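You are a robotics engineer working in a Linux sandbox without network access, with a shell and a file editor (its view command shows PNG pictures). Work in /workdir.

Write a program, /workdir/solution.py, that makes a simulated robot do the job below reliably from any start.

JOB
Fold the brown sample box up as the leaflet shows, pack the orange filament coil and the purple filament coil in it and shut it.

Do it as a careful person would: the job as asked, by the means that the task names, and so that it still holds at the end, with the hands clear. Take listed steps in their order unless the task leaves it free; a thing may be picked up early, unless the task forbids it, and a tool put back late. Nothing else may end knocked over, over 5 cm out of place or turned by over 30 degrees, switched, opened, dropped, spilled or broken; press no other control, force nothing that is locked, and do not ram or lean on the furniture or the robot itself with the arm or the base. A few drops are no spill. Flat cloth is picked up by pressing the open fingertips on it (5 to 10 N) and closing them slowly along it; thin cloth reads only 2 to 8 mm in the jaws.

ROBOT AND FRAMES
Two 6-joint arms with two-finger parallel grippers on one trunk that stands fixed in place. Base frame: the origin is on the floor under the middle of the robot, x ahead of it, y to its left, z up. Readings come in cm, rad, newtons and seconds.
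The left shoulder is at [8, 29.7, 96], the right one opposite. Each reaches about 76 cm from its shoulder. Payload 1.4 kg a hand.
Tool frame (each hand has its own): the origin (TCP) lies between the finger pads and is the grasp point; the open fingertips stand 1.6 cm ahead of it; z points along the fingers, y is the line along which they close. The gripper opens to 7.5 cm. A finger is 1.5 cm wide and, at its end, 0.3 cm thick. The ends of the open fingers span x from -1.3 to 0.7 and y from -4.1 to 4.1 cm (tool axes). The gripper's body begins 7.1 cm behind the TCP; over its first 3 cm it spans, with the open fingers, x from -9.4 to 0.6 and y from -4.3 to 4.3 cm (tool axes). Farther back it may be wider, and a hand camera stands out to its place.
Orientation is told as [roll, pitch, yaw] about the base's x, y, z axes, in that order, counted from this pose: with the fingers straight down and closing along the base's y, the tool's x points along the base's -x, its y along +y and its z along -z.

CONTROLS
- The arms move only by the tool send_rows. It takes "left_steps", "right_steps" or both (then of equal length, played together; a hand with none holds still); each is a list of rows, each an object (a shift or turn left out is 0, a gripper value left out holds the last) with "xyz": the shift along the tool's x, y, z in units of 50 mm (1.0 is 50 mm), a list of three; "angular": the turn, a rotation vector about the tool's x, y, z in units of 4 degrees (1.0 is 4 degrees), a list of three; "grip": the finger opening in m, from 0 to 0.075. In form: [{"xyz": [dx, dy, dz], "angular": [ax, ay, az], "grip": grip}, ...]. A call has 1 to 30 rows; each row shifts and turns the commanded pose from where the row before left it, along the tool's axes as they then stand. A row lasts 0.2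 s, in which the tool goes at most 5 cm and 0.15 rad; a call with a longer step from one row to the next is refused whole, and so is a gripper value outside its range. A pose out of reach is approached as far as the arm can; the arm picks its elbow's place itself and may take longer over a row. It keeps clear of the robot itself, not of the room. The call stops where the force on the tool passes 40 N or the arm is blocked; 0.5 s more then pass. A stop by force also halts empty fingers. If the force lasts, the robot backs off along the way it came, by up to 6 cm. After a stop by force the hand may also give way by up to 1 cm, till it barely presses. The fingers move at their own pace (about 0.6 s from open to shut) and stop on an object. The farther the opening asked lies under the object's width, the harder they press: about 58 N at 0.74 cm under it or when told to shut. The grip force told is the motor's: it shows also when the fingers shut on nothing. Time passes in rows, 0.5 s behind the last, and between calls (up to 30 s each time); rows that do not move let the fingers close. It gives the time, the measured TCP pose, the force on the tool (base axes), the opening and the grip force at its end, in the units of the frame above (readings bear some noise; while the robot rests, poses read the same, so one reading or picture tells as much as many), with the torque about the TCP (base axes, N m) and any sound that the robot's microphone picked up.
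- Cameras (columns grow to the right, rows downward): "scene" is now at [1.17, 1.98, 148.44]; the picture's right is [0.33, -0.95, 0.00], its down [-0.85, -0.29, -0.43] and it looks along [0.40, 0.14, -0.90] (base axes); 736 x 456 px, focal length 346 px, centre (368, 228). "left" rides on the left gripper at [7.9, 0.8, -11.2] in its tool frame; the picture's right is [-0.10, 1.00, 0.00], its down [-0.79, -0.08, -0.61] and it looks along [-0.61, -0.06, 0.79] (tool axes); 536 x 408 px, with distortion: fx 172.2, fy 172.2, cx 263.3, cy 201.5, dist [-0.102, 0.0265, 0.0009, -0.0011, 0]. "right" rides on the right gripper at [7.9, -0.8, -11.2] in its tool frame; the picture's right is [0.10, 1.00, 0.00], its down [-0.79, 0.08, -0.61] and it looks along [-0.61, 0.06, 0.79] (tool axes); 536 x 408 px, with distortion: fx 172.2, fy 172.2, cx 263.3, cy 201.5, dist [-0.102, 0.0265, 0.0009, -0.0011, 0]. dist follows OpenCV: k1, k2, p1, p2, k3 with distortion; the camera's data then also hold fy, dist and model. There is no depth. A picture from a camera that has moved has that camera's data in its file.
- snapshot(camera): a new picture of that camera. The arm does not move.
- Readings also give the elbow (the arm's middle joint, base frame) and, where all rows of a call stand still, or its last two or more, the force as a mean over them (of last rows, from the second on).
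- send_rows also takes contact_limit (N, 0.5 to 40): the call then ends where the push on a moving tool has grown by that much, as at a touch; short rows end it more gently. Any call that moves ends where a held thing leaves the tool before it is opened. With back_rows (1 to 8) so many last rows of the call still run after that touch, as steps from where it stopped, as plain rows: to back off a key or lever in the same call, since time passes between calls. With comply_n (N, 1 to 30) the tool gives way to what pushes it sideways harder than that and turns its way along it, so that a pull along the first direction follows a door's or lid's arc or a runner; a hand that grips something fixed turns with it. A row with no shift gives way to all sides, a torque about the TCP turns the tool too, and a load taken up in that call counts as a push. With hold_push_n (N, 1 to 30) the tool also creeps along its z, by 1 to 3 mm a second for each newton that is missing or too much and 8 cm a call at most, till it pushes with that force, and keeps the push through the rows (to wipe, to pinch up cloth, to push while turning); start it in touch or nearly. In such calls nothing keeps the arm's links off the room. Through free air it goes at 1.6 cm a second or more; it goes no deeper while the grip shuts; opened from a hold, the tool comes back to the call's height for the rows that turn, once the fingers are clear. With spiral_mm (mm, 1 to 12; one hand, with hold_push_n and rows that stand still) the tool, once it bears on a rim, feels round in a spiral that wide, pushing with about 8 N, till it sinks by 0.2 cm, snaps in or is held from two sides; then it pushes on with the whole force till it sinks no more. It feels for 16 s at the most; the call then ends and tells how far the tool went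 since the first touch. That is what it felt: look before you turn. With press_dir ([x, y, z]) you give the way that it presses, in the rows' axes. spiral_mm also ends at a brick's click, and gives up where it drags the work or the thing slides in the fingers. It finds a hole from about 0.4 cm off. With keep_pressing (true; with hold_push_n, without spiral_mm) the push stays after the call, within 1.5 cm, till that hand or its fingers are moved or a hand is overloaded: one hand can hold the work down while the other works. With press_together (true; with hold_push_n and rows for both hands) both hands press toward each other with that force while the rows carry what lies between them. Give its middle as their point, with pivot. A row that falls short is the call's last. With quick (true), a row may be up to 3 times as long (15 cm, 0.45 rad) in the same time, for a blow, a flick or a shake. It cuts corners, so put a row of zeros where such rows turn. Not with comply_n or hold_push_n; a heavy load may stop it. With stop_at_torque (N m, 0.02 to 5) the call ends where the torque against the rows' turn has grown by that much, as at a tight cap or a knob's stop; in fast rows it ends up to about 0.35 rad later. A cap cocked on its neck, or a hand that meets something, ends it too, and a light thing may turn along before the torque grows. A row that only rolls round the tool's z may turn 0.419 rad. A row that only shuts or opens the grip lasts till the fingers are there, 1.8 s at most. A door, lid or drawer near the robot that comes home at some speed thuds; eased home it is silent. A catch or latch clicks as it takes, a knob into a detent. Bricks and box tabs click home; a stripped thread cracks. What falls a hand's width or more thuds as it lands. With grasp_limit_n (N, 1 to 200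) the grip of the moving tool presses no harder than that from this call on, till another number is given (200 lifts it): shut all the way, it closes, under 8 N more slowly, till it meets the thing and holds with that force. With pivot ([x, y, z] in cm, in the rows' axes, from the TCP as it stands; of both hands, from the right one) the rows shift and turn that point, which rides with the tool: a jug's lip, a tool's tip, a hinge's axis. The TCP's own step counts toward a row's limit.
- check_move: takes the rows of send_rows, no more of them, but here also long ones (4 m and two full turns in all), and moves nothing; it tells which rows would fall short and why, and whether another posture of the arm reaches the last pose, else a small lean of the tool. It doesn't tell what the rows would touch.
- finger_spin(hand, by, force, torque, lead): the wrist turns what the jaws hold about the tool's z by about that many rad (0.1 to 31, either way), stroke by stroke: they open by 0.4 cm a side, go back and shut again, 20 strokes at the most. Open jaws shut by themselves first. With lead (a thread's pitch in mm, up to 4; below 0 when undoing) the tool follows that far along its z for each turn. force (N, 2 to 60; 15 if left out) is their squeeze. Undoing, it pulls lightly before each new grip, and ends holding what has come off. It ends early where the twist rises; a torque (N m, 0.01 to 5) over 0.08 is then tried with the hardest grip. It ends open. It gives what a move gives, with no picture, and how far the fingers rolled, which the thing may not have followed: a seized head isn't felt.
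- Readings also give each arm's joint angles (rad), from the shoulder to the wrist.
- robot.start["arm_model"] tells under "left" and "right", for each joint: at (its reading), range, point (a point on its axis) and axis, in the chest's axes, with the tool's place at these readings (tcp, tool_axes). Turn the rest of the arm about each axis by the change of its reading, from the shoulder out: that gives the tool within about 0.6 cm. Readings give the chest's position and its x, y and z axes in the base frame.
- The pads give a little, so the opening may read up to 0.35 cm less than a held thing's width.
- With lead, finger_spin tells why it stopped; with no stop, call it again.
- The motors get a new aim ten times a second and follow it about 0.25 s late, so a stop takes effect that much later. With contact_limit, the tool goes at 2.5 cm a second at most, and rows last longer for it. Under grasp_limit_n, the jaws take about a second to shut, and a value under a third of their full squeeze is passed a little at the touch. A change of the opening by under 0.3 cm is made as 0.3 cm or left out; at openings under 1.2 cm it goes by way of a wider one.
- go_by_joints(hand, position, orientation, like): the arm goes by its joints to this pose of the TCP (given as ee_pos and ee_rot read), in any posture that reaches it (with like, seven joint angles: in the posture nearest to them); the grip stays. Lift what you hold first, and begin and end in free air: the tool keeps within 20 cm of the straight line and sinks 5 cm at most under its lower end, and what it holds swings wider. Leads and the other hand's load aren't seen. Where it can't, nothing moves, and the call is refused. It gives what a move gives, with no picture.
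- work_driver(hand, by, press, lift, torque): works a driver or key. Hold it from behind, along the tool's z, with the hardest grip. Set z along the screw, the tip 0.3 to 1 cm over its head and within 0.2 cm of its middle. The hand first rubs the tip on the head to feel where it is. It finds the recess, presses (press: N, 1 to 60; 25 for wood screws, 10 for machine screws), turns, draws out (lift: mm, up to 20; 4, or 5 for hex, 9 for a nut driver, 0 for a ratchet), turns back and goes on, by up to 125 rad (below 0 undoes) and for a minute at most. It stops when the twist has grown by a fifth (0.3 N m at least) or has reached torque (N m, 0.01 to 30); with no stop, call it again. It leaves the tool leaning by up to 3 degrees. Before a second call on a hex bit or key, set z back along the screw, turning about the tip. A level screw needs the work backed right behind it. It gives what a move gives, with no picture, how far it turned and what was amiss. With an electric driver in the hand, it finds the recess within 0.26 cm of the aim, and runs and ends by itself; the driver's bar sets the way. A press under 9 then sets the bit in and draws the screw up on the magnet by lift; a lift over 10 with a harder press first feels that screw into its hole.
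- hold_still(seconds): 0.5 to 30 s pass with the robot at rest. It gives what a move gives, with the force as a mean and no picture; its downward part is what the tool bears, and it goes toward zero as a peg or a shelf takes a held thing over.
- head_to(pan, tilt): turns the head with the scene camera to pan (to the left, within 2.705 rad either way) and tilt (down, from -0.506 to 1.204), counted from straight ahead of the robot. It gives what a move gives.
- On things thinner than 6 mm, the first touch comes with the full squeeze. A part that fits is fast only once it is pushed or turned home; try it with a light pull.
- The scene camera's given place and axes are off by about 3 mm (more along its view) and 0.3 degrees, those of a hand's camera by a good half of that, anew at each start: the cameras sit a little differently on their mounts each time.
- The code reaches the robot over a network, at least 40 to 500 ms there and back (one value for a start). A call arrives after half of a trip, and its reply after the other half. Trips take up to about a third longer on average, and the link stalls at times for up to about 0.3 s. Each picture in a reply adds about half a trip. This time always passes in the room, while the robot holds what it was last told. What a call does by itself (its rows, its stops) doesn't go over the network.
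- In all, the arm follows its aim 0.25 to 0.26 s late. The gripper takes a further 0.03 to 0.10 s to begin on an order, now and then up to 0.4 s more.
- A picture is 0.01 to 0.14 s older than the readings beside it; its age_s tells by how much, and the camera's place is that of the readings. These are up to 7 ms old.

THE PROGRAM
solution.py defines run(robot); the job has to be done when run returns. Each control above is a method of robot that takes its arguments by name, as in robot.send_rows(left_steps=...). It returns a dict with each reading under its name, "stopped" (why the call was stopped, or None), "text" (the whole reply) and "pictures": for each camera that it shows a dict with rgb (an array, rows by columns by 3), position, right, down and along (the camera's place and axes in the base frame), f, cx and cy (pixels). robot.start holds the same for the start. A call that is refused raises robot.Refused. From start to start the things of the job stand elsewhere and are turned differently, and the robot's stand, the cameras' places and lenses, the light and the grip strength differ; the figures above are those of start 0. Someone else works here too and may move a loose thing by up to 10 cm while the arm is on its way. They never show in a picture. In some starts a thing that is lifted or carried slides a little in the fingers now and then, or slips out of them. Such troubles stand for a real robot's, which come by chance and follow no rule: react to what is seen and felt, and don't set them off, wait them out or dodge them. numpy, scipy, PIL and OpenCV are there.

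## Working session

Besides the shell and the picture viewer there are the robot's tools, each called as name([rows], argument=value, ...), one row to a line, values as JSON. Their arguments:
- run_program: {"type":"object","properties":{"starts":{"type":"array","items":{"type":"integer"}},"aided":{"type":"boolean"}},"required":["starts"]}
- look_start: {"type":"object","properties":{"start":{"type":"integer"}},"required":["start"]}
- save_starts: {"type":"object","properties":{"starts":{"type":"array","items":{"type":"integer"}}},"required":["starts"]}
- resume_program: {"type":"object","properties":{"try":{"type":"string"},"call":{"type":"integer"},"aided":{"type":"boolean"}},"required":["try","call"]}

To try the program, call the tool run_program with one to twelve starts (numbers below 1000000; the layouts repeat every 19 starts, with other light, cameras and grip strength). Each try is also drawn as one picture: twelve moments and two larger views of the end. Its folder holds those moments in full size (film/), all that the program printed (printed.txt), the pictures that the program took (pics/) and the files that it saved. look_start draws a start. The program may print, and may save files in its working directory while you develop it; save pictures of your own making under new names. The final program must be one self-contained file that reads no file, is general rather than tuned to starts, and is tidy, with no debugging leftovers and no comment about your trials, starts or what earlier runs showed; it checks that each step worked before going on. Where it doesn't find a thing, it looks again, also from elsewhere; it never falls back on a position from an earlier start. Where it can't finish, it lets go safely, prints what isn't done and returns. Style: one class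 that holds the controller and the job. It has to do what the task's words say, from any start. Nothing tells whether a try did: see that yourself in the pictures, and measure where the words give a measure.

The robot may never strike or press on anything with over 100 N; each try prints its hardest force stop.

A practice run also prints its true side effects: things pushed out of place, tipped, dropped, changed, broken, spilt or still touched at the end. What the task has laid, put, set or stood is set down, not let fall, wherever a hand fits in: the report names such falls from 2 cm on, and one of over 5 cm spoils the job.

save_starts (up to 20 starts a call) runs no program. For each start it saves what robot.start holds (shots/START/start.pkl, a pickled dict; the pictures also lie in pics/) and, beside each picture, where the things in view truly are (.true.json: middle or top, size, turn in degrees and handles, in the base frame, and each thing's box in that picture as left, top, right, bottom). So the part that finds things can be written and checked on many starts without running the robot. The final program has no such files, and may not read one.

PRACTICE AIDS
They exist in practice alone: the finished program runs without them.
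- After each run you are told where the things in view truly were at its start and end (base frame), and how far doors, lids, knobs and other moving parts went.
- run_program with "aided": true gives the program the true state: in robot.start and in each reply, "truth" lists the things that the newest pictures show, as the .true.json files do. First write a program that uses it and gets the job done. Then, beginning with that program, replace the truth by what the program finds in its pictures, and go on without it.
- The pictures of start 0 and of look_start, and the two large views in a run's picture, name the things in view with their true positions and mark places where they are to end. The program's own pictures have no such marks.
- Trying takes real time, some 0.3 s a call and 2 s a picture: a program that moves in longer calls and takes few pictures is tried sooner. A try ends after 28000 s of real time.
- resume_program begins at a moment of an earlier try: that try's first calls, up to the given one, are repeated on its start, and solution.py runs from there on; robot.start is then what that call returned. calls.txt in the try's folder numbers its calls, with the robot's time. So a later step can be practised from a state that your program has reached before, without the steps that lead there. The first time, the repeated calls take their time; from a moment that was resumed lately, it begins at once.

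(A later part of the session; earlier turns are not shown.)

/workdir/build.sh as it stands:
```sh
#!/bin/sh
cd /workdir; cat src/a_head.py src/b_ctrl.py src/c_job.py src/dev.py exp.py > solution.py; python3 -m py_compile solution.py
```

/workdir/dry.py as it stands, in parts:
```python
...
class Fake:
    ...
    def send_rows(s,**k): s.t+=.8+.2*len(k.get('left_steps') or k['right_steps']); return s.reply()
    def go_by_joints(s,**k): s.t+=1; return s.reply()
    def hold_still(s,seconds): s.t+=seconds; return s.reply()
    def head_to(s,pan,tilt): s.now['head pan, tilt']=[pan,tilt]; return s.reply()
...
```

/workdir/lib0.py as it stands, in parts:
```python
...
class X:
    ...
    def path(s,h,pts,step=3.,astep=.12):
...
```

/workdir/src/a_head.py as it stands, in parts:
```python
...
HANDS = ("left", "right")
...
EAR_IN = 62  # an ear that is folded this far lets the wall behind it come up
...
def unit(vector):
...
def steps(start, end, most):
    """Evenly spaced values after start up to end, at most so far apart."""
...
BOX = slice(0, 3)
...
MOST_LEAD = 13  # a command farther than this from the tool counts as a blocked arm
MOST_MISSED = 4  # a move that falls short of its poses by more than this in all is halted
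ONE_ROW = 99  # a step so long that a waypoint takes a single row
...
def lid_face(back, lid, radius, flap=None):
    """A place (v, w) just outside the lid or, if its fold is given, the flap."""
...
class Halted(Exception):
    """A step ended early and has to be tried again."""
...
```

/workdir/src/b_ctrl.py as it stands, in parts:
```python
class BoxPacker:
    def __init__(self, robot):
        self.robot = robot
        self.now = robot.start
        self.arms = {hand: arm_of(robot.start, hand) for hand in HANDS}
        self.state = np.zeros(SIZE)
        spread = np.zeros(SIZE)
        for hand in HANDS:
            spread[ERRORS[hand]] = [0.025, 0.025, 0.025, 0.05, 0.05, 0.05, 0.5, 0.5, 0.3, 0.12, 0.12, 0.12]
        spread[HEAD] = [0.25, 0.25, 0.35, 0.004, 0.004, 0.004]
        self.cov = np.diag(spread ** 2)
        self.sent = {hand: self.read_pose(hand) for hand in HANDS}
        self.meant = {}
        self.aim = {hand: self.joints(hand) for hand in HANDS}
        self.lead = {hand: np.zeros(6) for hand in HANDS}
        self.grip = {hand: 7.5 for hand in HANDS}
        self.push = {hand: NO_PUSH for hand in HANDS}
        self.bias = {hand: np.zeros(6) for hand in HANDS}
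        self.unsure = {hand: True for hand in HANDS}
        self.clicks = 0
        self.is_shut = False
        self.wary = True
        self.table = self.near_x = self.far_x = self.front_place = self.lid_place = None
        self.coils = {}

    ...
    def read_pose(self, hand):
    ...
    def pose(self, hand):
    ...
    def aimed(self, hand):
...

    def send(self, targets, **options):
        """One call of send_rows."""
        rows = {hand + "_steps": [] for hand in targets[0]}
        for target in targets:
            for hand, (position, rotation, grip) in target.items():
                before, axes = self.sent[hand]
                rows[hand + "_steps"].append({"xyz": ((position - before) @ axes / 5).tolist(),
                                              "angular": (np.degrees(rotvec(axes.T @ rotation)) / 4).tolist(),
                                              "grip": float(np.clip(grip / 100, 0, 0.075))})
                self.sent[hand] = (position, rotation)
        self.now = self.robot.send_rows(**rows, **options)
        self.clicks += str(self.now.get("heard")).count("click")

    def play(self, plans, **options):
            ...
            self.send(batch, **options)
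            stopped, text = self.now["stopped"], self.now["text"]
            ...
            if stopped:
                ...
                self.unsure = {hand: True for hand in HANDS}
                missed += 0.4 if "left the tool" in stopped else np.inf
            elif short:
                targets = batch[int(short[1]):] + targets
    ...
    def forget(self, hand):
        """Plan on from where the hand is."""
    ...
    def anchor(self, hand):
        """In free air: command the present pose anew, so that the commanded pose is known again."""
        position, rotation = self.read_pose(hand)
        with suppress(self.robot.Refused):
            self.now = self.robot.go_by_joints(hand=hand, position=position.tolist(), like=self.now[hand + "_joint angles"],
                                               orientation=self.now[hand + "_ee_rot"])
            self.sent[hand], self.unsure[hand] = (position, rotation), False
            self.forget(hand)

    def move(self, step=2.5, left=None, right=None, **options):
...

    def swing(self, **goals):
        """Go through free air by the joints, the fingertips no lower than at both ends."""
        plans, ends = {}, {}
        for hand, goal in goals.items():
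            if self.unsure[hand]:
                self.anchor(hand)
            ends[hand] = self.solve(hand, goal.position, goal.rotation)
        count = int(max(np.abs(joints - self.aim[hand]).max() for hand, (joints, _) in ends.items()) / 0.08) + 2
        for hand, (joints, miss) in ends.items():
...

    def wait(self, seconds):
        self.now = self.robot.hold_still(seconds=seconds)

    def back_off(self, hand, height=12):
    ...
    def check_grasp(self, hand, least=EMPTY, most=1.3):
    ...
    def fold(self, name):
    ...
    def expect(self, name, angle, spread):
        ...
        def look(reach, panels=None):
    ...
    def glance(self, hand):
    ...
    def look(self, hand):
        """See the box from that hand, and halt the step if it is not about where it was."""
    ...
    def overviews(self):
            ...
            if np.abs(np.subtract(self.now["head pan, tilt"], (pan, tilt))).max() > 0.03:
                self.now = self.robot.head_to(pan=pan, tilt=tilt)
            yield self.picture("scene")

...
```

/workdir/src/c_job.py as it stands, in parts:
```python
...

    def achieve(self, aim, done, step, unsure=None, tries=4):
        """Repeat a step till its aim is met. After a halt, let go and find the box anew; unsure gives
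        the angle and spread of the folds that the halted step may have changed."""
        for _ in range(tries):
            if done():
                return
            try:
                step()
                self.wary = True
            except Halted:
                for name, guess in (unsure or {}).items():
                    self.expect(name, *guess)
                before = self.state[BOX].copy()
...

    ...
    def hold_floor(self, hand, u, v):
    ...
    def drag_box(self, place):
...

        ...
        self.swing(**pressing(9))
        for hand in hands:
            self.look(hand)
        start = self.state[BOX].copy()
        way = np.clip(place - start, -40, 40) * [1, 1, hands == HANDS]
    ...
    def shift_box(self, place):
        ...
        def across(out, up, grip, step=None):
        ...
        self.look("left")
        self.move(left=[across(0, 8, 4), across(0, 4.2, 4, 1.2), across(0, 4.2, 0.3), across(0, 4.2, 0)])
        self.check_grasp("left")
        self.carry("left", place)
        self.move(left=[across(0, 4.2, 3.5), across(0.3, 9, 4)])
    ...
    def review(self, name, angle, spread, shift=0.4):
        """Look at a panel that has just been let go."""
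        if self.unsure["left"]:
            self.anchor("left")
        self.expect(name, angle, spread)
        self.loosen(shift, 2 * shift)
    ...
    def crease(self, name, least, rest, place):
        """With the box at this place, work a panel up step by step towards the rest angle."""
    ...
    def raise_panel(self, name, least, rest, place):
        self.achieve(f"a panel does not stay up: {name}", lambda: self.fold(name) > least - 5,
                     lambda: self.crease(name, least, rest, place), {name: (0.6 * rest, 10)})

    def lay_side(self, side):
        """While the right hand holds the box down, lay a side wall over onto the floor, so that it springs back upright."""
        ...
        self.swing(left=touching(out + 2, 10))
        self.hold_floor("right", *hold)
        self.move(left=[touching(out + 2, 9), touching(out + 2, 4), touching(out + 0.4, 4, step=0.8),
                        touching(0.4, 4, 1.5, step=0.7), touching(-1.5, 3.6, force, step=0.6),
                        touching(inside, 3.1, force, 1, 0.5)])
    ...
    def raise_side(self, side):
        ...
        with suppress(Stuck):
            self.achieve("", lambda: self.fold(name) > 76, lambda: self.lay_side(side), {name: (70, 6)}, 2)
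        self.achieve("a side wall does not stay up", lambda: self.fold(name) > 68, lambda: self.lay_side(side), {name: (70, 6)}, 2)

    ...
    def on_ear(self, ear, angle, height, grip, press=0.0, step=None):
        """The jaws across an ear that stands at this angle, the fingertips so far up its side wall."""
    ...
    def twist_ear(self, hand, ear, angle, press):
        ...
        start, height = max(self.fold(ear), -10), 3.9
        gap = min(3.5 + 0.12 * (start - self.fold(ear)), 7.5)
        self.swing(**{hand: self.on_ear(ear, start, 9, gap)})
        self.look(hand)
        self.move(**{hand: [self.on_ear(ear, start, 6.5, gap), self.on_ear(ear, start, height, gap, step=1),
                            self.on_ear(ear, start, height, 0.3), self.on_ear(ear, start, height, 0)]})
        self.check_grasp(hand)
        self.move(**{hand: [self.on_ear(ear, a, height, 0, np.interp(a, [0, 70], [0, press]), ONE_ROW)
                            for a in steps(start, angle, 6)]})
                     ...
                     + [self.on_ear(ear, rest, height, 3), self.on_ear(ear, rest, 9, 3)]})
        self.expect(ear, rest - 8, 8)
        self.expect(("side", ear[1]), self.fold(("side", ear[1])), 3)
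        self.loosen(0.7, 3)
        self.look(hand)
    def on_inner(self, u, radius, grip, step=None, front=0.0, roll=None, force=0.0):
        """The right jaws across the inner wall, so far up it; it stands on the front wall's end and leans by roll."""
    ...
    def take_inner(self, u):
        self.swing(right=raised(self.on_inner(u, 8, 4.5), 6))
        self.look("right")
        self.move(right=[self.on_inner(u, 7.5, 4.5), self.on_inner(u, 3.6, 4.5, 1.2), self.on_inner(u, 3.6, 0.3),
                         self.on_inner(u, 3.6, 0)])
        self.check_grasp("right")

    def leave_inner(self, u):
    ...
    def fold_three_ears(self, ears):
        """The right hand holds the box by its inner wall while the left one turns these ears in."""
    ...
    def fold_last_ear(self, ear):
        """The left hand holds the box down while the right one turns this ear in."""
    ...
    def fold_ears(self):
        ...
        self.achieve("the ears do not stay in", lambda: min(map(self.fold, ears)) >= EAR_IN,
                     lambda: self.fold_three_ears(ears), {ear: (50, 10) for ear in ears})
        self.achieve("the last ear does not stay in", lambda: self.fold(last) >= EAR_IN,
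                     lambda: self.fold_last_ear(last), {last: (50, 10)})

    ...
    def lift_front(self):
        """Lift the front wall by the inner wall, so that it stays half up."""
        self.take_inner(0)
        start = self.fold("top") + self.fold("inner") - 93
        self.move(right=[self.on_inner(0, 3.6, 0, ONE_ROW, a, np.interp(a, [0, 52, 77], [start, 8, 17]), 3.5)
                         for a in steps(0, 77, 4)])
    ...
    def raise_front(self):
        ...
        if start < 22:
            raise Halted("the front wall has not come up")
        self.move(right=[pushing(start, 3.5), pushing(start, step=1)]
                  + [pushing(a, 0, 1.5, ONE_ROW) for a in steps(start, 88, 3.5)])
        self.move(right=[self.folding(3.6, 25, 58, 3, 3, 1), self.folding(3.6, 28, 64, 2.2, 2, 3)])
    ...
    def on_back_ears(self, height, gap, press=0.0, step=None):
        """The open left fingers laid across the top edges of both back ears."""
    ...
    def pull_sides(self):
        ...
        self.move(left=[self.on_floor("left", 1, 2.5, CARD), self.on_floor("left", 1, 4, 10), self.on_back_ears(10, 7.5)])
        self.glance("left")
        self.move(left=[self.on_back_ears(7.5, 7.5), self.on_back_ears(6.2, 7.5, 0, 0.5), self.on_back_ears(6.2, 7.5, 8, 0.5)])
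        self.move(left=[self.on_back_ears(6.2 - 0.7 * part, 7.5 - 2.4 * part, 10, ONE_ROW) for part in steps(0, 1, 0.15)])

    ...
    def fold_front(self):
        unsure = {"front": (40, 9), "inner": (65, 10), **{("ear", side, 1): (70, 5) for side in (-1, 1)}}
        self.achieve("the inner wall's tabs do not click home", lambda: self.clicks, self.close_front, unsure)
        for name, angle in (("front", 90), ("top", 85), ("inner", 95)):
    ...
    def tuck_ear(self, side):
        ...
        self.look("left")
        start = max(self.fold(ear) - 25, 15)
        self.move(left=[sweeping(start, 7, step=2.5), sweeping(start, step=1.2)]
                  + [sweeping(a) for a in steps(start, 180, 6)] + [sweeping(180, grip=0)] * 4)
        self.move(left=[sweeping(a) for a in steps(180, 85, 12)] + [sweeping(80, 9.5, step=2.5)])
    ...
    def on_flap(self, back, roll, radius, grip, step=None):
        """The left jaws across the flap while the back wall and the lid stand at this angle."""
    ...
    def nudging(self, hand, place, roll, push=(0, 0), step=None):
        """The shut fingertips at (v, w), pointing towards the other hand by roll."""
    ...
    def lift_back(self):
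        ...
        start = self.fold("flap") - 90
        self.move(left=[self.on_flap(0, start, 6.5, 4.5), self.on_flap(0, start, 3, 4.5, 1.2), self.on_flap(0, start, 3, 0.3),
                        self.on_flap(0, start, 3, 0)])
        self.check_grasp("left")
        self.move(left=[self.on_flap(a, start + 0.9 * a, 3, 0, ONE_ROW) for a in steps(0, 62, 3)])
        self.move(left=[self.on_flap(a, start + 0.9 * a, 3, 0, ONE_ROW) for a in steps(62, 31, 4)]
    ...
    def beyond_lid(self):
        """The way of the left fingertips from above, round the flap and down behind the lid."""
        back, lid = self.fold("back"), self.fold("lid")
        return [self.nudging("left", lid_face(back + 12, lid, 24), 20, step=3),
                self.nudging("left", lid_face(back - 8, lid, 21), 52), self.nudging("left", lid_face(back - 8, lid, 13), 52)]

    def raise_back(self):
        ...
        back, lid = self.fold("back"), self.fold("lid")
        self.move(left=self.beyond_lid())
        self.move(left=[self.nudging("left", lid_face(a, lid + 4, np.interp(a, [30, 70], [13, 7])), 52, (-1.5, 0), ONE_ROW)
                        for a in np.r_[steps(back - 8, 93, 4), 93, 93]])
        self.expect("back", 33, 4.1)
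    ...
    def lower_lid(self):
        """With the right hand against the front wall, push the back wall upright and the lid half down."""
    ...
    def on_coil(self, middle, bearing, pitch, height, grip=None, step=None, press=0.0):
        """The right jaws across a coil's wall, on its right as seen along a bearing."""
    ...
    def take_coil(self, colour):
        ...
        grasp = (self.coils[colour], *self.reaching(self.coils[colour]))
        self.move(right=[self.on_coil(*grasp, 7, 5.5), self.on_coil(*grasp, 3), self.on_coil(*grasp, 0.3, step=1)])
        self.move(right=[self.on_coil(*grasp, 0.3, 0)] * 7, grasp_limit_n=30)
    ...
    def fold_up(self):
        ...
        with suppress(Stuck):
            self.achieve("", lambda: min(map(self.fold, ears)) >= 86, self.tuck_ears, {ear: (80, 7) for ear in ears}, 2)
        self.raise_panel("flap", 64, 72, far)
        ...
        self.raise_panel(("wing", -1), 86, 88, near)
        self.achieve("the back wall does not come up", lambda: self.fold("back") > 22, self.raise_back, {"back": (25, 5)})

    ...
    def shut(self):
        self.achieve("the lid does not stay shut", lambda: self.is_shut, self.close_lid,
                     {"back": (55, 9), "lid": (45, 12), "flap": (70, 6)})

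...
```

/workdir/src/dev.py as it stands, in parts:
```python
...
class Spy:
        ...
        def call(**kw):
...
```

```bash
cd /workdir && cp -r src /tmp/src_069 && python3 - <<'E'
import re
def sub(path,pairs):
    s=open(path).read()
    for a,b in pairs:
        assert s.count(a)==1,(s.count(a),a)
        s=s.replace(a,b)
    open(path,'w').write(s)
sub('src/b_ctrl.py',[
('''        self.wary = True
        self.table''','''        self.wary = True
        self.sprung = {}
        self.table'''),
('''    def send(self, targets, **options):
''','''    def call(self, control, **arguments):
        """Use one of the robot's controls. A stop resets the commanded poses of both arms."""
        self.now = control(**arguments)
        self.clicks += str(self.now.get("heard")).count("click")
        if self.now["stopped"]:
            self.sent = {hand: self.read_pose(hand) for hand in HANDS}
            self.unsure = {hand: True for hand in HANDS}

    def send(self, targets, **options):
'''),
('''        self.now = self.robot.send_rows(**rows, **options)
        self.clicks += str(self.now.get("heard")).count("click")
''','''        self.call(self.robot.send_rows, **rows, **options)
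'''),
('''                self.sent = {hand: self.read_pose(hand) for hand in HANDS}
                self.unsure = {hand: True for hand in HANDS}
                missed +=''','''                missed +='''),
('''        """In free air: command the present pose anew, so that the commanded pose is known again."""
        position, rotation = self.read_pose(hand)
        with suppress(self.robot.Refused):
            self.now = self.robot.go_by_joints(hand=hand, position=position.tolist(), like=self.now[hand + "_joint angles"],
                                               orientation=self.now[hand + "_ee_rot"])
            self.sent[hand], self.unsure[hand] = (position, rotation), False
            self.forget(hand)
''','''        """In free air: if the commanded pose is in doubt, command the present pose anew."""
        if self.unsure[hand] or np.linalg.norm(self.pose(hand)[0] - self.aimed(hand)[0]) > ASTRAY:
            position, rotation = self.read_pose(hand)
            with suppress(self.robot.Refused):
                self.call(self.robot.go_by_joints, hand=hand, position=position.tolist(),
                          orientation=self.now[hand + "_ee_rot"], like=self.now[hand + "_joint angles"])
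                if not self.now["stopped"]:
                    self.sent[hand], self.unsure[hand] = (position, rotation), False
                self.forget(hand)
'''),
('''    def swing(self, **goals):
''','''    def reach(self, hand, path):
        """Move, and press on a little where friction leaves the hand short of the path's end."""
        self.move(**{hand: path})
        short = path[-1].position - self.pose(hand)[0]
        if np.linalg.norm(short) > 0.9:
            self.move(**{hand: [path[-1]._replace(push=5 * unit(short))] * 2})

    def pinch(self, hand, path):
        """Shut the jaws on the card at the path's end."""
        self.reach(hand, path)
        self.move(**{hand: [path[-1]._replace(grip=grip, step=None) for grip in (0.3, 0)]})
        self.check_grasp(hand)

    def swing(self, **goals):
'''),
('''            if self.unsure[hand]:
                self.anchor(hand)
            ends[hand]''','''            self.anchor(hand)
            ends[hand]'''),
('''        self.now = self.robot.hold_still(seconds=seconds)
''','''        self.call(self.robot.hold_still, seconds=seconds)
'''),
('''                break
        if self.unsure[hand]:
            self.anchor(hand)
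''','''                break
        self.anchor(hand)
'''),
('''                self.now = self.robot.head_to(pan=pan, tilt=tilt)''','''                self.call(self.robot.head_to, pan=pan, tilt=tilt)'''),
])
sub('src/a_head.py',[('MOST_MISSED = 4','ASTRAY = 3  # a hand in free air this far from its aim has lost its commanded pose\nMOST_MISSED = 4')])
sub('src/c_job.py',[
('''    def achieve(self, aim, done, step, unsure=None, tries=4):
        """Repeat a step till its aim is met. After a halt, let go and find the box anew; unsure gives
        the angle and spread of the folds that the halted step may have changed."""
        for _ in range(tries):
            if done():
                return
            try:
                step()
                self.wary = True
            except Halted:
                for name, guess in (unsure or {}).items():
''','''    def achieve(self, aim, done, step, tries=4):
        """Repeat a step till its aim is met. After a halt, let go and find the box anew. In sprung, a step
        keeps the angle and spread that the folds it is working on would have if it let go now."""
        for _ in range(tries):
            if done():
                return
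            self.sprung = {}
            try:
                step()
                self.wary = True
            except Halted:
                for name, guess in self.sprung.items():
'''),
('''        for hand in hands:
            self.look(hand)
        start = self.state[BOX].copy()''','''        if not any([self.glance(hand) for hand in hands]):
            self.look(hands[0])
        start = self.state[BOX].copy()'''),
('''        self.move(left=[across(0, 8, 4), across(0, 4.2, 4, 1.2), across(0, 4.2, 0.3), across(0, 4.2, 0)])
        self.check_grasp("left")
''','''        self.pinch("left", [across(0, 8, 4), across(0, 4.2, 4, 1.2)])
'''),
('''        if self.unsure["left"]:
            self.anchor("left")
''','''        self.anchor("left")
'''),
('''                     lambda: self.crease(name, least, rest, place), {name: (0.6 * rest, 10)})''','''                     lambda: self.crease(name, least, rest, place))'''),
('''lambda: self.lay_side(side), {name: (70, 6)}, 2)
        self.achieve("a side wall does not stay up", lambda: self.fold(name) > 68, lambda: self.lay_side(side), {name: (70, 6)}, 2)''',
'''lambda: self.lay_side(side), 2)
        self.achieve("a side wall does not stay up", lambda: self.fold(name) > 68, lambda: self.lay_side(side), 2)'''),
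('''        self.hold_floor("right", *hold)
''','''        self.hold_floor("right", *hold)
        self.sprung[name] = 72, 6
'''),
('''        gap = min(3.5 + 0.12 * (start - self.fold(ear)), 7.5)
''','''        gap = min(3.5 + 0.12 * (start - self.fold(ear)), 7.5) if self.wary else 7.5
'''),
('''        self.move(**{hand: [self.on_ear(ear, start, 6.5, gap), self.on_ear(ear, start, height, gap, step=1),
                            self.on_ear(ear, start, height, 0.3), self.on_ear(ear, start, height, 0)]})
        self.check_grasp(hand)
''','''        self.pinch(hand, [self.on_ear(ear, start, 6.5, gap), self.on_ear(ear, start, height, gap, step=1)])
        self.sprung[ear] = 50, 10
'''),
('''        self.expect(ear, rest - 8, 8)
''','''        self.expect(ear, rest - 8, 8)
        del self.sprung[ear]
'''),
('''        self.move(right=[self.on_inner(u, 7.5, 4.5), self.on_inner(u, 3.6, 4.5, 1.2), self.on_inner(u, 3.6, 0.3),
                         self.on_inner(u, 3.6, 0)])
        self.check_grasp("right")
''','''        self.pinch("right", [self.on_inner(u, 7.5, 4.5), self.on_inner(u, 3.6, 4.5, 1.2)])
'''),
('''                     lambda: self.fold_three_ears(ears), {ear: (50, 10) for ear in ears})
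        self.achieve("the last ear does not stay in", lambda: self.fold(last) >= EAR_IN,
                     lambda: self.fold_last_ear(last), {last: (50, 10)})''','''                     lambda: self.fold_three_ears(ears))
        self.achieve("the last ear does not stay in", lambda: self.fold(last) >= EAR_IN, lambda: self.fold_last_ear(last))'''),
('''        self.take_inner(0)
''','''        self.take_inner(0)
        self.sprung["front"] = 30, 9
'''),
('''            raise Halted("the front wall has not come up")
''','''            raise Halted("the front wall has not come up")
        self.sprung.update(front=(42, 9), inner=(65, 10))
'''),
('''        self.glance("left")
        self.move(left=[self.on_back_ears(7.5''','''        self.glance("left")
        self.sprung.update({("ear", side, 1): (70, 5) for side in (-1, 1)})
        self.move(left=[self.on_back_ears(7.5'''),
('''        unsure = {"front": (40, 9), "inner": (65, 10), **{("ear", side, 1): (70, 5) for side in (-1, 1)}}
''',''),
('''self.close_front, unsure)''','''self.close_front)'''),
('''        start = max(self.fold(ear) - 25, 15)
''','''        start = max(self.fold(ear) - 25, 15)
        self.sprung[ear] = 85, 7
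'''),
('''        self.move(left=[self.on_flap(0, start, 6.5, 4.5), self.on_flap(0, start, 3, 4.5, 1.2), self.on_flap(0, start, 3, 0.3),
                        self.on_flap(0, start, 3, 0)])
        self.check_grasp("left")
''','''        self.pinch("left", [self.on_flap(0, start, 6.5, 4.5), self.on_flap(0, start, 3, 4.5, 1.2)])
        self.sprung["back"] = 12, 4.1
'''),
('''        return [self.nudging("left", lid_face(back + 12, lid, 24), 20, step=3),
                self.nudging("left", lid_face(back - 8, lid, 21), 52), self.nudging("left", lid_face(back - 8, lid, 13), 52)]''',
'''        return [self.nudging("left", lid_face(back + 12, lid, 24), 20, step=3)] + [
            self.nudging("left", lid_face(max(back - 8, 7), lid, radius), 52) for radius in (21, 13)]'''),
('''        self.move(left=self.beyond_lid())
''','''        self.move(left=self.beyond_lid())
        self.sprung["back"] = 25, 5
'''),
('''steps(back - 8, 93, 4)''','''steps(max(back - 8, 7), 93, 4)'''),
('''        self.look("right")
        with suppress(Halted):
            self.lower_lid()''','''        self.look("right")
        self.sprung.update(back=(55, 9), lid=(45, 12), flap=(70, 6))
        with suppress(Halted):
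            self.lower_lid()'''),
('''        self.move(right=[self.on_coil(*grasp, 7, 5.5), self.on_coil(*grasp, 3), self.on_coil(*grasp, 0.3, step=1)])''',
'''        self.reach("right", [self.on_coil(*grasp, 7, 5.5), self.on_coil(*grasp, 3), self.on_coil(*grasp, 0.3, step=1)])'''),
('''self.tuck_ears, {ear: (80, 7) for ear in ears}, 2)''','''self.tuck_ears, 2)'''),
(''', self.raise_back, {"back": (25, 5)})''',''', self.raise_back)'''),
(''', self.close_lid,
                     {"back": (55, 9), "lid": (45, 12), "flap": (70, 6)})''',''', self.close_lid)'''),
])
E
sh build.sh; cat exp.py; cat dry.py | head -60; python3 dry.py 14 8 2>&1 | tail -20
```

```text
def experiment(d):
    d.work()
from ld import *
import collections
class Fake:
    class Refused(Exception): pass
    def __init__(s,n): s.start=pickle.load(open(f'/workdir/shots/{n}/start.pkl','rb')); s.now=dict(s.start); s.t=0; s.n=0
    def reply(s):
        b=s.b; r=dict(s.now,stopped=None,text='',clock=s.t); s.n+=1
        for h in HANDS:
            j=np.zeros(7); j[JOINTS]=b.aim[h]; r[h+'_joint angles']=j; r[h+'_finger_gap']=b.grip[h]
            p,R=forward(b.arms[h],b.aim[h])[:2]; r[h+'_ee_pos']=p; r[h+'_ee_rot']=Rotation.from_matrix(R@DOWN).as_euler('xyz')
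        s.now=r; return r
    def send_rows(s,**k): s.t+=.8+.2*len(k.get('left_steps') or k['right_steps']); return s.reply()
    def go_by_joints(s,**k): s.t+=1; return s.reply()
    def hold_still(s,seconds): s.t+=seconds; return s.reply()
    def head_to(s,pan,tilt): s.now['head pan, tilt']=[pan,tilt]; return s.reply()
    def snapshot(s,camera): s.n+=1; return s.start
class Dry(BoxPacker):
    def track(s,name,cam): return True
    def locate(s,t):
        if s.table is None: return BoxPacker.locate(s,t)
        print('   LOCATE',traceback.format_exc()[-300:]); raise Stuck('x')
    def check_grasp(s,*a): pass
    def find_coils(s,*c):
        if not s.coils: BoxPacker.find_coils(s,*c)
        s.park('right')
    def lock_inner(s): s.clicks=2; BoxPacker.lock_inner(s)
    def take_coil(s,c):
        s.wary=False; s.cur=c; keep=globals()['find_coil']; globals()['find_coil']=lambda *a:None
        try: return BoxPacker.take_coil(s,c)
        finally: globals()['find_coil']=keep
    def set_coil(s,m,b,p,base):
        if base==0: print('   put',s.cur,vec(s.coils[s.cur]),'->',vec(m),p)
        s.coils[s.cur]=np.array(m); BoxPacker.set_coil(s,m,b,p,base)
    def check_coil(s,*a): pass
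    def lid_lies_level(s): return True
    def review(s,name,angle,*a): BoxPacker.review(s,name,angle+(5 if angle<22 else 0),*a)
    def play(s,plans,**k):
        for h,rows in plans.items():
            m=max(r.miss for r in rows)
            if m>.5:
                f=[f.name for f in traceback.extract_stack() if f.name not in('move','insist','play','<lambda>','swing','through')][-1]; s.miss[f+h[0]]=max(s.miss[f+h[0]],round(m,1))
        f=[f.name for f in traceback.extract_stack() if f.name not in('move','insist','play','<lambda>','swing','through')][-1]
        for i in range(max(map(len,plans.values()))):
            P=[]
            for h in HANDS:
                j=plans[h][min(i,len(plans[h])-1)].joints if h in plans else s.aim[h]
                p,R,pts,_=forward(s.arms[h],j); q=np.vstack([pts[2:],p-9*R[:,2]])
                P.append(np.vstack([np.linspace(a,b,6) for a,b in zip(q,q[1:])]))
            d=np.linalg.norm(P[0][:,None]-P[1],axis=2).min()
            if d<13.5: s.near[f]=min(s.near.get(f,99),round(float(d),1))
        BoxPacker.play(s,plans,**k)
for n in (map(int,sys.argv[1:]) if len(sys.argv)>1 else range(19)):
    f=Fake(n); b=Dry(f); f.b=b; b.miss=collections.defaultdict(float); b.near={}; b.work()
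    print(n,f'far {b.far_x:.0f} near {b.near_x:.0f} front {b.front_place[0]:.0f} t={f.t:.0f} n={f.n}',{k:float(v) for k,v in b.miss.items()},b.near)
   put orange (44.1,-12.7) -> (50.7,-22.6) 15.0
14 far 42 near 46 front 41 t=768 n=370 {'twist_earr': 0.9} {'lift_front': 13.4, 'tuck_ear': 12.9}
   put orange (42.3,-19.0) -> (40.7,-21.6) 15.0
8 far 42 near 43 front 38 t=740 n=353 {} {'lift_front': 13.1, 'tuck_ear': 12.7}
```

run_program(starts=[489,502,526,547,568,572,590,615,627,655,669,694], aided=true)

```text
start 489: the program ran to its end; ended at 946 s after 415 calls; force stops 2, the hardest at 47 N; side effects: sample box on the floor; sample orange on the floor; picture: runs/070_start489/film.png
truly, at the start (base frame, cm): brown sample box middle [48.1, 17.4, 74.2], turned 25.0 degrees; orange filament coil middle [48.1, -13.4, 74.8], turned -54.0 degrees; brown sample box inside top [48.0, 17.6, 74.3], turned 25.0 degrees; purple filament coil middle [65.2, -22.1, 74.8], turned 128.0 degrees; brown sample box left back ear middle [34.0, 22.8, 74.2], turned to -0.0 degrees (shut 90.0, open 0.0); brown sample box left side middle [38.5, 13.0, 74.2], turned to -0.0 degrees (shut 90.0, open 0.0); brown sample box left lid wing middle [30.4, 33.5, 74.2], turned to -0.0 degrees (shut 90.0, open 0.0); brown sample box back wall middle [43.5, 27.5, 74.2], turned to -0.1 degrees (shut 90.0, open 0.0); brown sample box left front ear middle [43.0, 3.2, 74.2], turned to 0.0 degrees (shut 90.0, open 0.0); brown sample box lid middle [39.1, 37.1, 74.2], turned to 0.0 degrees (shut 90.0, open 0.0); brown sample box front wall middle [52.7, 7.4, 74.2], turned to 0.0 degrees (shut 90.0, open 0.0); brown sample box right back ear middle [53.2, 31.6, 74.2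], turned to -0.0 degrees (shut 90.0, open 0.0); brown sample box lid flap middle [34.9, 46.2, 74.1], turned to -0.0 degrees (shut 90.0, open 0.0); brown sample box wall top middle [54.1, 4.4, 74.2], turned to -0.0 degrees (shut 90.0, open 0.0); brown sample box right side middle [57.7, 21.8, 74.2], turned to -0.0 degrees (shut 90.0, open 0.0); brown sample box right lid wing middle [47.5, 41.3, 74.2], turned to -0.0 degrees (shut 90.0, open 0.0)
truly, at the end (base frame, cm): brown sample box middle [28.8, 19.8, 8.3], turned -102.0 degrees; brown sample box inside top [28.6, 19.8, 8.5], turned -102.0 degrees; purple filament coil middle [63.5, -22.9, 74.8], turned 142.0 degrees; third computer middle [31.5, 76.0, 82.6], turned 150.0 degrees
truly, parts that move: brown sample box left back ear turns from 90 (shut) to 0 (open) degrees: -0 at the start, -11.8 to 172 on the way, 100.7 at the end; brown sample box left side turns from 90 (shut) to 0 (open) degrees: -0 at the start, -0 to 140.5 on the way, 89.6 at the end; brown sample box left lid wing turns from 90 (shut) to 0 (open) degrees: -0 at the start, -0 to 160.1 on the way, 91.1 at the end; brown sample box back wall turns from 90 (shut) to 0 (open) degrees: -0.1 at the start, -1.1 to 90.7 on the way, 31.5 at the end; brown sample box left front ear turns from 90 (shut) to 0 (open) degrees: 0 at the start, -11.8 to 150.4 on the way, 89.6 at the end; brown sample box lid turns from 90 (shut) to 0 (open) degrees: 0 at the start, -1.2 to 12.3 on the way, -0.3 at the end; brown sample box front wall turns from 90 (shut) to 0 (open) degrees: 0 at the start, -1.1 to 90.5 on the way, 89.5 at the end; brown sample box right back ear turns from 90 (shut) to 0 (open) degrees: -0 at the start, -9.8 to 172 on the way, 100.3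 at the end
Not done: packing the coils, shutting the box (the box cannot be found).

start 502: the program ran to its end; ended at 896 s after 381 calls; force stops 0; side effects: none; picture: runs/070_start502/film.png
truly, at the start (base frame, cm): brown sample box middle [47.2, 20.3, 74.2], turned -7.0 degrees; orange filament coil middle [40.7, -16.0, 74.8], turned -113.0 degrees; brown sample box inside top [47.3, 20.5, 74.3], turned -7.0 degrees; purple filament coil middle [64.6, -21.6, 74.8], turned 150.0 degrees; brown sample box left lid wing middle [40.7, 43.3, 74.2], turned to -0.0 degrees (shut 90.0, open 0.0); brown sample box left back ear middle [38.2, 32.4, 74.2], turned to -0.0 degrees (shut 90.0, open 0.0); third computer middle [26.5, 76.0, 82.6], turned 150.0 degrees; brown sample box lid middle [50.0, 41.8, 74.2], turned to 0.0 degrees (shut 90.0, open 0.0); brown sample box lid flap middle [51.3, 51.8, 74.1], turned to -0.0 degrees (shut 90.0, open 0.0); brown sample box left side middle [36.8, 21.7, 74.2], turned to -0.0 degrees (shut 90.0, open 0.0); brown sample box back wall middle [48.7, 31.3, 74.2], turned to -0.1 degrees (shut 90.0, open 0.0); brown sample box right lid wing middle [59.4, 40.9, 74.2], turned to -0.0 degrees (shut 90.0, open 0.0)
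truly, at the end (base frame, cm): brown sample box middle [38.8, 5.6, 74.1], turned -1.0 degrees; orange filament coil middle [38.4, 5.9, 75.1], turned -136.0 degrees; brown sample box inside top [38.8, 5.8, 74.3], turned -1.0 degrees; purple filament coil middle [38.2, 6.2, 76.8], turned 147.0 degrees; third computer middle [26.5, 76.0, 82.6], turned 150.0 degrees; brown sample box left back ear middle [34.1, 13.0, 77.0], turned to 100.2 degrees (shut 90.0, open 0.0); brown sample box back wall middle [38.9, 13.8, 77.1], turned to 89.0 degrees (shut 90.0, open 0.0); brown sample box right back ear middle [43.6, 12.9, 77.0], turned to 99.9 degrees (shut 90.0, open 0.0); brown sample box wall top middle [38.7, -2.2, 80.0], turned to 88.2 degrees (shut 90.0, open 0.0); brown sample box front wall middle [38.6, -2.6, 77.1], turned to 89.5 degrees (shut 90.0, open 0.0); brown sample box left lid wing middle [31.7, 6.1, 77.4], turned to 93.8 degrees (shut 90.0, open 0.0); brown sample box inner wall middle [38.7, -1.9, 77.1], turned to 91.0 degrees (shut 90.0, open 0.0); brown sample box lid middle [38.8, 6.2, 79.6], turned to 93.2 degrees (shut 90.0, open 0.0); brown sample box left side middle [31.1, 5.7, 77.1], turned to 90.3 degrees (shut 90.0, open 0.0); brown sample box lid flap middle [38.7, -1.5, 76.9], turned to 86.8 degrees (shut 90.0, open 0.0)
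truly, parts that move: brown sample box left lid wing turns from 90 (shut) to 0 (open) degrees: -0 at the start, -0 to 163.4 on the way, 93.8 at the end; brown sample box left back ear turns from 90 (shut) to 0 (open) degrees: -0 at the start, -17.2 to 172 on the way, 100.2 at the end; brown sample box lid turns from 90 (shut) to 0 (open) degrees: 0 at the start, -1.1 to 93.2 on the way, 93.2 at the end; brown sample box lid flap turns from 90 (shut) to 0 (open) degrees: -0 at the start, -0 to 127.9 on the way, 86.8 at the end; brown sample box left side turns from 90 (shut) to 0 (open) degrees: -0 at the start, -0 to 142.8 on the way, 90.3 at the end; brown sample box back wall turns from 90 (shut) to 0 (open) degrees: -0.1 at the start, -1.7 to 90.8 on the way, 89 at the end; brown sample box right lid wing turns from 90 (shut) to 0 (open) degrees: -0 at the start, -0 to 163.9 on the way, 92.6 at the end; brown sample box left front ear turns from 90 (shut) to 0 (open) degrees: 0 at the start, -17.2 to 150.1 on the way, 89.6 at the end

start 526: the program ran to its end; ended at 885 s after 431 calls; force stops 0; side effects: none; picture: runs/070_start526/film.png
truly, at the start (base frame, cm): brown sample box middle [51.3, 15.1, 74.1], turned 33.0 degrees; orange filament coil middle [48.6, -16.8, 74.8], turned -157.0 degrees; brown sample box inside top [51.2, 15.3, 74.3], turned 33.0 degrees; purple filament coil middle [65.6, -14.6, 74.8], turned -63.0 degrees; brown sample box left back ear middle [36.6, 18.4, 74.1], turned to 0.0 degrees (shut 90.0, open 0.0); brown sample box left lid wing middle [31.5, 28.4, 74.1], turned to 0.0 degrees (shut 90.0, open 0.0); brown sample box back wall middle [45.3, 24.4, 74.1], turned to -0.0 degrees (shut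 90.0, open 0.0); brown sample box left side middle [42.4, 9.4, 74.1], turned to -0.0 degrees (shut 90.0, open 0.0); brown sample box lid middle [39.6, 33.3, 74.1], turned to -0.0 degrees (shut 90.0, open 0.0); brown sample box lid flap middle [34.1, 41.7, 74.1], turned to 0.0 degrees (shut 90.0, open 0.0); brown sample box right back ear middle [54.3, 29.9, 74.1], turned to 0.0 degrees (shut 90.0, open 0.0); brown sample box right lid wing middle [47.3, 38.7, 74.1], turned to 0.0 degrees (shut 90.0, open 0.0); brown sample box left front ear middle [48.3, 0.4, 74.1], turned to -0.0 degrees (shut 90.0, open 0.0); brown sample box right side middle [60.2, 20.9, 74.1], turned to -0.0 degrees (shut 90.0, open 0.0); brown sample box front wall middle [57.3, 5.8, 74.1], turned to -0.0 degrees (shut 90.0, open 0.0); brown sample box wall top middle [59.1, 3.1, 74.1], turned to -0.0 degrees (shut 90.0, open 0.0)
truly, at the end (base frame, cm): brown sample box middle [42.8, 5.4, 74.1], turned 0.0 degrees; orange filament coil middle [42.2, 5.6, 75.1], turned -174.0 degrees; brown sample box inside top [42.8, 5.6, 74.3], turned 0.0 degrees; purple filament coil middle [42.7, 5.8, 76.8], turned -73.0 degrees; third computer middle [31.5, 81.0, 82.6], turned 150.0 degrees; brown sample box left back ear middle [38.0, 12.8, 77.1], turned to 99.0 degrees (shut 90.0, open 0.0); brown sample box back wall middle [42.8, 13.6, 77.1], turned to 88.9 degrees (shut 90.0, open 0.0); brown sample box right back ear middle [47.5, 13.0, 77.0], turned to 94.5 degrees (shut 90.0, open 0.0); brown sample box wall top middle [42.8, -2.4, 80.0], turned to 87.4 degrees (shut 90.0, open 0.0); brown sample box left lid wing middle [35.6, 5.8, 77.4], turned to 90.0 degrees (shut 90.0, open 0.0); brown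 sample box front wall middle [42.8, -2.8, 77.1], turned to 89.5 degrees (shut 90.0, open 0.0); brown sample box left side middle [35.1, 5.4, 77.1], turned to 90.0 degrees (shut 90.0, open 0.0)
truly, parts that move: brown sample box left back ear turns from 90 (shut) to 0 (open) degrees: 0 at the start, -12.6 to 172 on the way, 99 at the end; brown sample box left lid wing turns from 90 (shut) to 0 (open) degrees: 0 at the start, 0 to 157.3 on the way, 90 at the end; brown sample box back wall turns from 90 (shut) to 0 (open) degrees: -0 at the start, -1.3 to 90.7 on the way, 88.9 at the end; brown sample box left side turns from 90 (shut) to 0 (open) degrees: -0 at the start, -0.1 to 140.9 on the way, 90 at the end; brown sample box lid turns from 90 (shut) to 0 (open) degrees: -0 at the start, -1.2 to 93.4 on the way, 93.4 at the end; brown sample box lid flap turns from 90 (shut) to 0 (open) degrees: 0 at the start, 0 to 125.4 on the way, 86.6 at the end; brown sample box right back ear turns from 90 (shut) to 0 (open) degrees: 0 at the start, -11.5 to 172.1 on the way, 94.5 at the end; brown sample box right lid wing turns from 90 (shut) to 0 (open) degrees: 0 at the start, 0 to 158.4 on the way, 88.6 at the end

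start 547: the program ran to its end; ended at 981 s after 397 calls; force stops 1, the hardest at 40 N; side effects: none; picture: runs/070_start547/film.png
truly, at the start (base frame, cm): brown sample box middle [54.2, 13.9, 74.1], turned 19.0 degrees; orange filament coil middle [42.6, -17.0, 74.8], turned 22.0 degrees; brown sample box inside top [54.1, 14.1, 74.3], turned 19.0 degrees; purple filament coil middle [60.1, -14.9, 74.8], turned 67.0 degrees; brown sample box lid flap middle [44.1, 44.0, 74.1], turned to 0.0 degrees (shut 90.0, open 0.0); brown sample box left front ear middle [47.6, 0.4, 74.1], turned to -0.0 degrees (shut 90.0, open 0.0); third computer middle [31.5, 81.0, 82.6], turned 150.0 degrees; brown sample box left lid wing middle [38.2, 31.8, 74.1], turned to 0.0 degrees (shut 90.0, open 0.0); brown sample box lid middle [47.3, 34.4, 74.1], turned to 0.0 degrees (shut 90.0, open 0.0); brown sample box inner wall middle [59.8, -2.7, 74.1], turned to -0.0 degrees (shut 90.0, open 0.0); brown sample box right lid wing middle [56.2, 37.8, 74.1], turned to 0.0 degrees (shut 90.0, open 0.0); brown sample box wall top middle [58.7, 0.4, 74.1], turned to -0.0 degrees (shut 90.0, open 0.0); brown sample box left side middle [44.2, 10.6, 74.1], turned to -0.0 degrees (shut 90.0, open 0.0); brown sample box front wall middle [57.7, 3.4, 74.1], turned to -0.0 degrees (shut 90.0, open 0.0); brown sample box left back ear middle [40.8, 20.8, 74.1], turned to 0.0 degrees (shut 90.0, open 0.0); brown sample box back wall middle [50.7, 24.4, 74.1], turned to -0.0 degrees (shut 90.0, open 0.0)
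truly, at the end (base frame, cm): brown sample box middle [44.1, 5.7, 74.1], turned 0.0 degrees; orange filament coil middle [43.8, 5.9, 75.1], turned -8.0 degrees; brown sample box inside top [44.1, 5.9, 74.3], turned 0.0 degrees; purple filament coil middle [44.1, 6.0, 76.8], turned 44.0 degrees; third computer middle [31.5, 81.0, 82.6], turned 150.0 degrees; brown sample box left back ear middle [39.4, 13.0, 77.0], turned to 99.9 degrees (shut 90.0, open 0.0); brown sample box back wall middle [44.1, 13.9, 77.1], turned to 89.0 degrees (shut 90.0, open 0.0); brown sample box wall top middle [44.1, -2.1, 80.0], turned to 86.4 degrees (shut 90.0, open 0.0); brown sample box right back ear middle [48.9, 13.0, 77.0], turned to 100.8 degrees (shut 90.0, open 0.0); brown sample box front wall middle [44.1, -2.5, 77.1], turned to 89.5 degrees (shut 90.0, open 0.0)
truly, parts that move: brown sample box lid flap turns from 90 (shut) to 0 (open) degrees: 0 at the start, 0 to 128.3 on the way, 86.8 at the end; brown sample box left front ear turns from 90 (shut) to 0 (open) degrees: -0 at the start, -15.2 to 150.7 on the way, 89.6 at the end; brown sample box left lid wing turns from 90 (shut) to 0 (open) degrees: 0 at the start, 0 to 151 on the way, 88.3 at the end; brown sample box lid turns from 90 (shut) to 0 (open) degrees: 0 at the start, -1.1 to 93.2 on the way, 93.2 at the end; brown sample box inner wall turns from 90 (shut) to 0 (open) degrees: -0 at the start, -0 to 123.3 on the way, 92.9 at the end; brown sample box right lid wing turns from 90 (shut) to 0 (open) degrees: 0 at the start, 0 to 164.4 on the way, 93.4 at the end; brown sample box wall top turns from 90 (shut) to 0 (open) degrees: -0 at the start, -0.5 to 90.3 on the way, 86.4 at the end; brown sample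 box left side turns from 90 (shut) to 0 (open) degrees: -0 at the start, -0 to 142.1 on the way, 90 at the end

start 568: the program ran to its end; ended at 893 s after 381 calls; force stops 1, the hardest at 40 N; side effects: none; picture: runs/070_start568/film.png
truly, at the start (base frame, cm): brown sample box middle [46.0, 9.5, 74.1], turned 3.0 degrees; orange filament coil middle [40.9, -21.3, 74.8], turned -96.0 degrees; brown sample box inside top [46.0, 9.7, 74.3], turned 3.0 degrees; purple filament coil middle [67.4, -19.3, 74.8], turned 56.0 degrees; brown sample box left back ear middle [34.9, 19.6, 74.1], turned to 0.0 degrees (shut 90.0, open 0.0); brown sample box left side middle [35.5, 8.9, 74.1], turned to -0.0 degrees (shut 90.0, open 0.0); brown sample box back wall middle [45.4, 20.6, 74.1], turned to -0.0 degrees (shut 90.0, open 0.0); brown sample box left lid wing middle [35.3, 30.9, 74.1], turned to 0.0 degrees (shut 90.0, open 0.0); brown sample box lid middle [44.8, 31.1, 74.1], turned to 0.0 degrees (shut 90.0, open 0.0); brown sample box left front ear middle [36.1, -1.8, 74.1], turned to -0.0 degrees (shut 90.0, open 0.0); brown sample box right back ear middle [55.9, 20.9, 74.1], turned to 0.0 degrees (shut 90.0, open 0.0); brown sample box front wall middle [46.7, -1.5, 74.1], turned to -0.0 degrees (shut 90.0, open 0.0); brown sample box right side middle [56.6, 10.1, 74.1], turned to -0.0 degrees (shut 90.0, open 0.0); brown sample box right lid wing middle [54.2, 32.0, 74.1], turned to 0.0 degrees (shut 90.0, open 0.0); brown sample box wall top middle [46.9, -4.8, 74.1], turned to -0.0 degrees (shut 90.0, open 0.0); brown sample box lid flap middle [44.2, 41.2, 74.1], turned to 0.0 degrees (shut 90.0, open 0.0)
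truly, at the end (base frame, cm): brown sample box middle [38.2, 6.0, 74.1], turned 0.0 degrees; orange filament coil middle [37.8, 6.3, 75.1], turned -108.0 degrees; brown sample box inside top [38.1, 6.1, 74.3], turned 0.0 degrees; purple filament coil middle [38.3, 6.3, 76.8], turned 49.0 degrees; third computer middle [26.5, 76.0, 82.6], turned 150.0 degrees; brown sample box left back ear middle [33.4, 13.5, 77.1], turned to 94.5 degrees (shut 90.0, open 0.0); brown sample box back wall middle [38.1, 14.2, 77.1], turned to 88.5 degrees (shut 90.0, open 0.0); brown sample box right back ear middle [42.8, 13.6, 77.0], turned to 94.4 degrees (shut 90.0, open 0.0); brown sample box wall top middle [38.2, -1.9, 80.0], turned to 87.2 degrees (shut 90.0, open 0.0); brown sample box left lid wing middle [30.9, 6.3, 77.4], turned to 89.3 degrees (shut 90.0, open 0.0); brown sample box front wall middle [38.2, -2.2, 77.1], turned to 89.5 degrees (shut 90.0, open 0.0); brown sample box lid middle [38.1, 6.6, 79.7], turned to 93.7 degrees (shut 90.0, open 0.0); brown sample box left side middle [30.5, 5.9, 77.1], turned to 89.8 degrees (shut 90.0, open 0.0); brown sample box inner wall middle [38.2, -1.5, 77.1], turned to 92.0 degrees (shut 90.0, open 0.0); brown sample box lid flap middle [38.2, -1.1, 76.9], turned to 86.2 degrees (shut 90.0, open 0.0)
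truly, parts that move: brown sample box left back ear turns from 90 (shut) to 0 (open) degrees: 0 at the start, -16.4 to 172 on the way, 94.5 at the end; brown sample box left side turns from 90 (shut) to 0 (open) degrees: -0 at the start, -0 to 142.4 on the way, 89.8 at the end; brown sample box back wall turns from 90 (shut) to 0 (open) degrees: -0 at the start, -1.4 to 90.8 on the way, 88.5 at the end; brown sample box left lid wing turns from 90 (shut) to 0 (open) degrees: 0 at the start, 0 to 158.4 on the way, 89.3 at the end; brown sample box lid turns from 90 (shut) to 0 (open) degrees: 0 at the start, -1.2 to 93.7 on the way, 93.7 at the end; brown sample box left front ear turns from 90 (shut) to 0 (open) degrees: -0 at the start, -16.4 to 151.8 on the way, 89.6 at the end; brown sample box right back ear turns from 90 (shut) to 0 (open) degrees: 0 at the start, -13.9 to 172 on the way, 94.4 at the end; brown sample box front wall turns from 90 (shut) to 0 (open) degrees: -0 at the start, -0.2 to 91 on the way, 89.5 at the end

start 572: the program ran to its end; ended at 858 s after 381 calls; force stops 4, the hardest at 40 N; side effects: none; picture: runs/070_start572/film.png
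truly, at the start (base frame, cm): brown sample box middle [43.1, 3.7, 74.1], turned -8.0 degrees; orange filament coil middle [42.2, -23.3, 74.8], turned -42.0 degrees; brown sample box inside top [43.1, 3.9, 74.3], turned -8.0 degrees; purple filament coil middle [64.9, -17.3, 74.8], turned 81.0 degrees; brown sample box left side middle [32.7, 5.2, 74.1], turned to -0.0 degrees (shut 90.0, open 0.0); brown sample box left back ear middle [34.2, 15.8, 74.1], turned to 0.0 degrees (shut 90.0, open 0.0); brown sample box left front ear middle [31.2, -5.5, 74.1], turned to -0.0 degrees (shut 90.0, open 0.0); brown sample box back wall middle [44.7, 14.7, 74.1], turned to -0.0 degrees (shut 90.0, open 0.0); brown sample box front wall middle [41.6, -7.3, 74.1], turned to -0.0 degrees (shut 90.0, open 0.0); brown sample box wall top middle [41.1, -10.5, 74.1], turned to -0.0 degrees (shut 90.0, open 0.0); brown sample box left lid wing middle [36.8, 26.8, 74.1], turned to 0.0 degrees (shut 90.0, open 0.0); brown sample box inner wall middle [40.7, -13.6, 74.1], turned to -0.0 degrees (shut 90.0, open 0.0); brown sample box lid middle [46.1, 25.1, 74.1], turned to 0.0 degrees (shut 90.0, open 0.0); brown sample box right side middle [53.6, 2.2, 74.1], turned to -0.0 degrees (shut 90.0, open 0.0); brown sample box right back ear middle [55.1, 12.9, 74.1], turned to 0.0 degrees (shut 90.0, open 0.0); brown sample box right front ear middle [52.1, -8.4, 74.1], turned to -0.0 degrees (shut 90.0, open 0.0)
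truly, at the end (base frame, cm): brown sample box middle [38.8, 5.9, 74.1], turned 1.0 degrees; orange filament coil middle [38.8, 6.1, 75.1], turned -56.0 degrees; brown sample box inside top [38.8, 6.1, 74.3], turned 1.0 degrees; purple filament coil middle [38.9, 6.2, 76.8], turned 76.0 degrees; third computer middle [26.5, 76.0, 82.6], turned 150.0 degrees; brown sample box left back ear middle [33.9, 13.3, 77.1], turned to 96.8 degrees (shut 90.0, open 0.0); brown sample box back wall middle [38.6, 14.1, 77.1], turned to 88.8 degrees (shut 90.0, open 0.0); brown sample box right back ear middle [43.4, 13.4, 77.0], turned to 98.0 degrees (shut 90.0, open 0.0); brown sample box wall top middle [39.0, -1.9, 80.0], turned to 87.3 degrees (shut 90.0, open 0.0); brown sample box front wall middle [39.0, -2.3, 77.1], turned to 89.5 degrees (shut 90.0, open 0.0); brown sample box inner wall middle [39.0, -1.6, 77.1], turned to 92.0 degrees (shut 90.0, open 0.0); brown sample box left lid wing middle [31.6, 6.1, 77.4], turned to 90.5 degrees (shut 90.0, open 0.0); brown sample box lid middle [38.8, 6.5, 79.6], turned to 93.5 degrees (shut 90.0, open 0.0); brown sample box lid flap middle [39.0, -1.1, 76.9], turned to 86.5 degrees (shut 90.0, open 0.0); brown sample box left side middle [31.1, 5.7, 77.1], turned to 89.9 degrees (shut 90.0, open 0.0)
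truly, parts that move: brown sample box left side turns from 90 (shut) to 0 (open) degrees: -0 at the start, -0 to 143 on the way, 89.9 at the end; brown sample box left back ear turns from 90 (shut) to 0 (open) degrees: 0 at the start, -17.9 to 172 on the way, 96.8 at the end; brown sample box left front ear turns from 90 (shut) to 0 (open) degrees: -0 at the start, -17.9 to 150.4 on the way, 89.6 at the end; brown sample box back wall turns from 90 (shut) to 0 (open) degrees: -0 at the start, -1.1 to 90.7 on the way, 88.8 at the end; brown sample box front wall turns from 90 (shut) to 0 (open) degrees: -0 at the start, -0.9 to 91.1 on the way, 89.5 at the end; brown sample box wall top turns from 90 (shut) to 0 (open) degrees: -0 at the start, -0.4 to 91.5 on the way, 87.3 at the end; brown sample box left lid wing turns from 90 (shut) to 0 (open) degrees: 0 at the start, 0 to 161.2 on the way, 90.5 at the end; brown sample box inner wall turns from 90 (shut) to 0 (open) degrees: -0 at the start, -0 to 123.6 on the way, 92 at the end

start 590: the program ran to its end; ended at 909 s after 402 calls; force stops 4, the hardest at 40 N; side effects: none; picture: runs/070_start590/film.png
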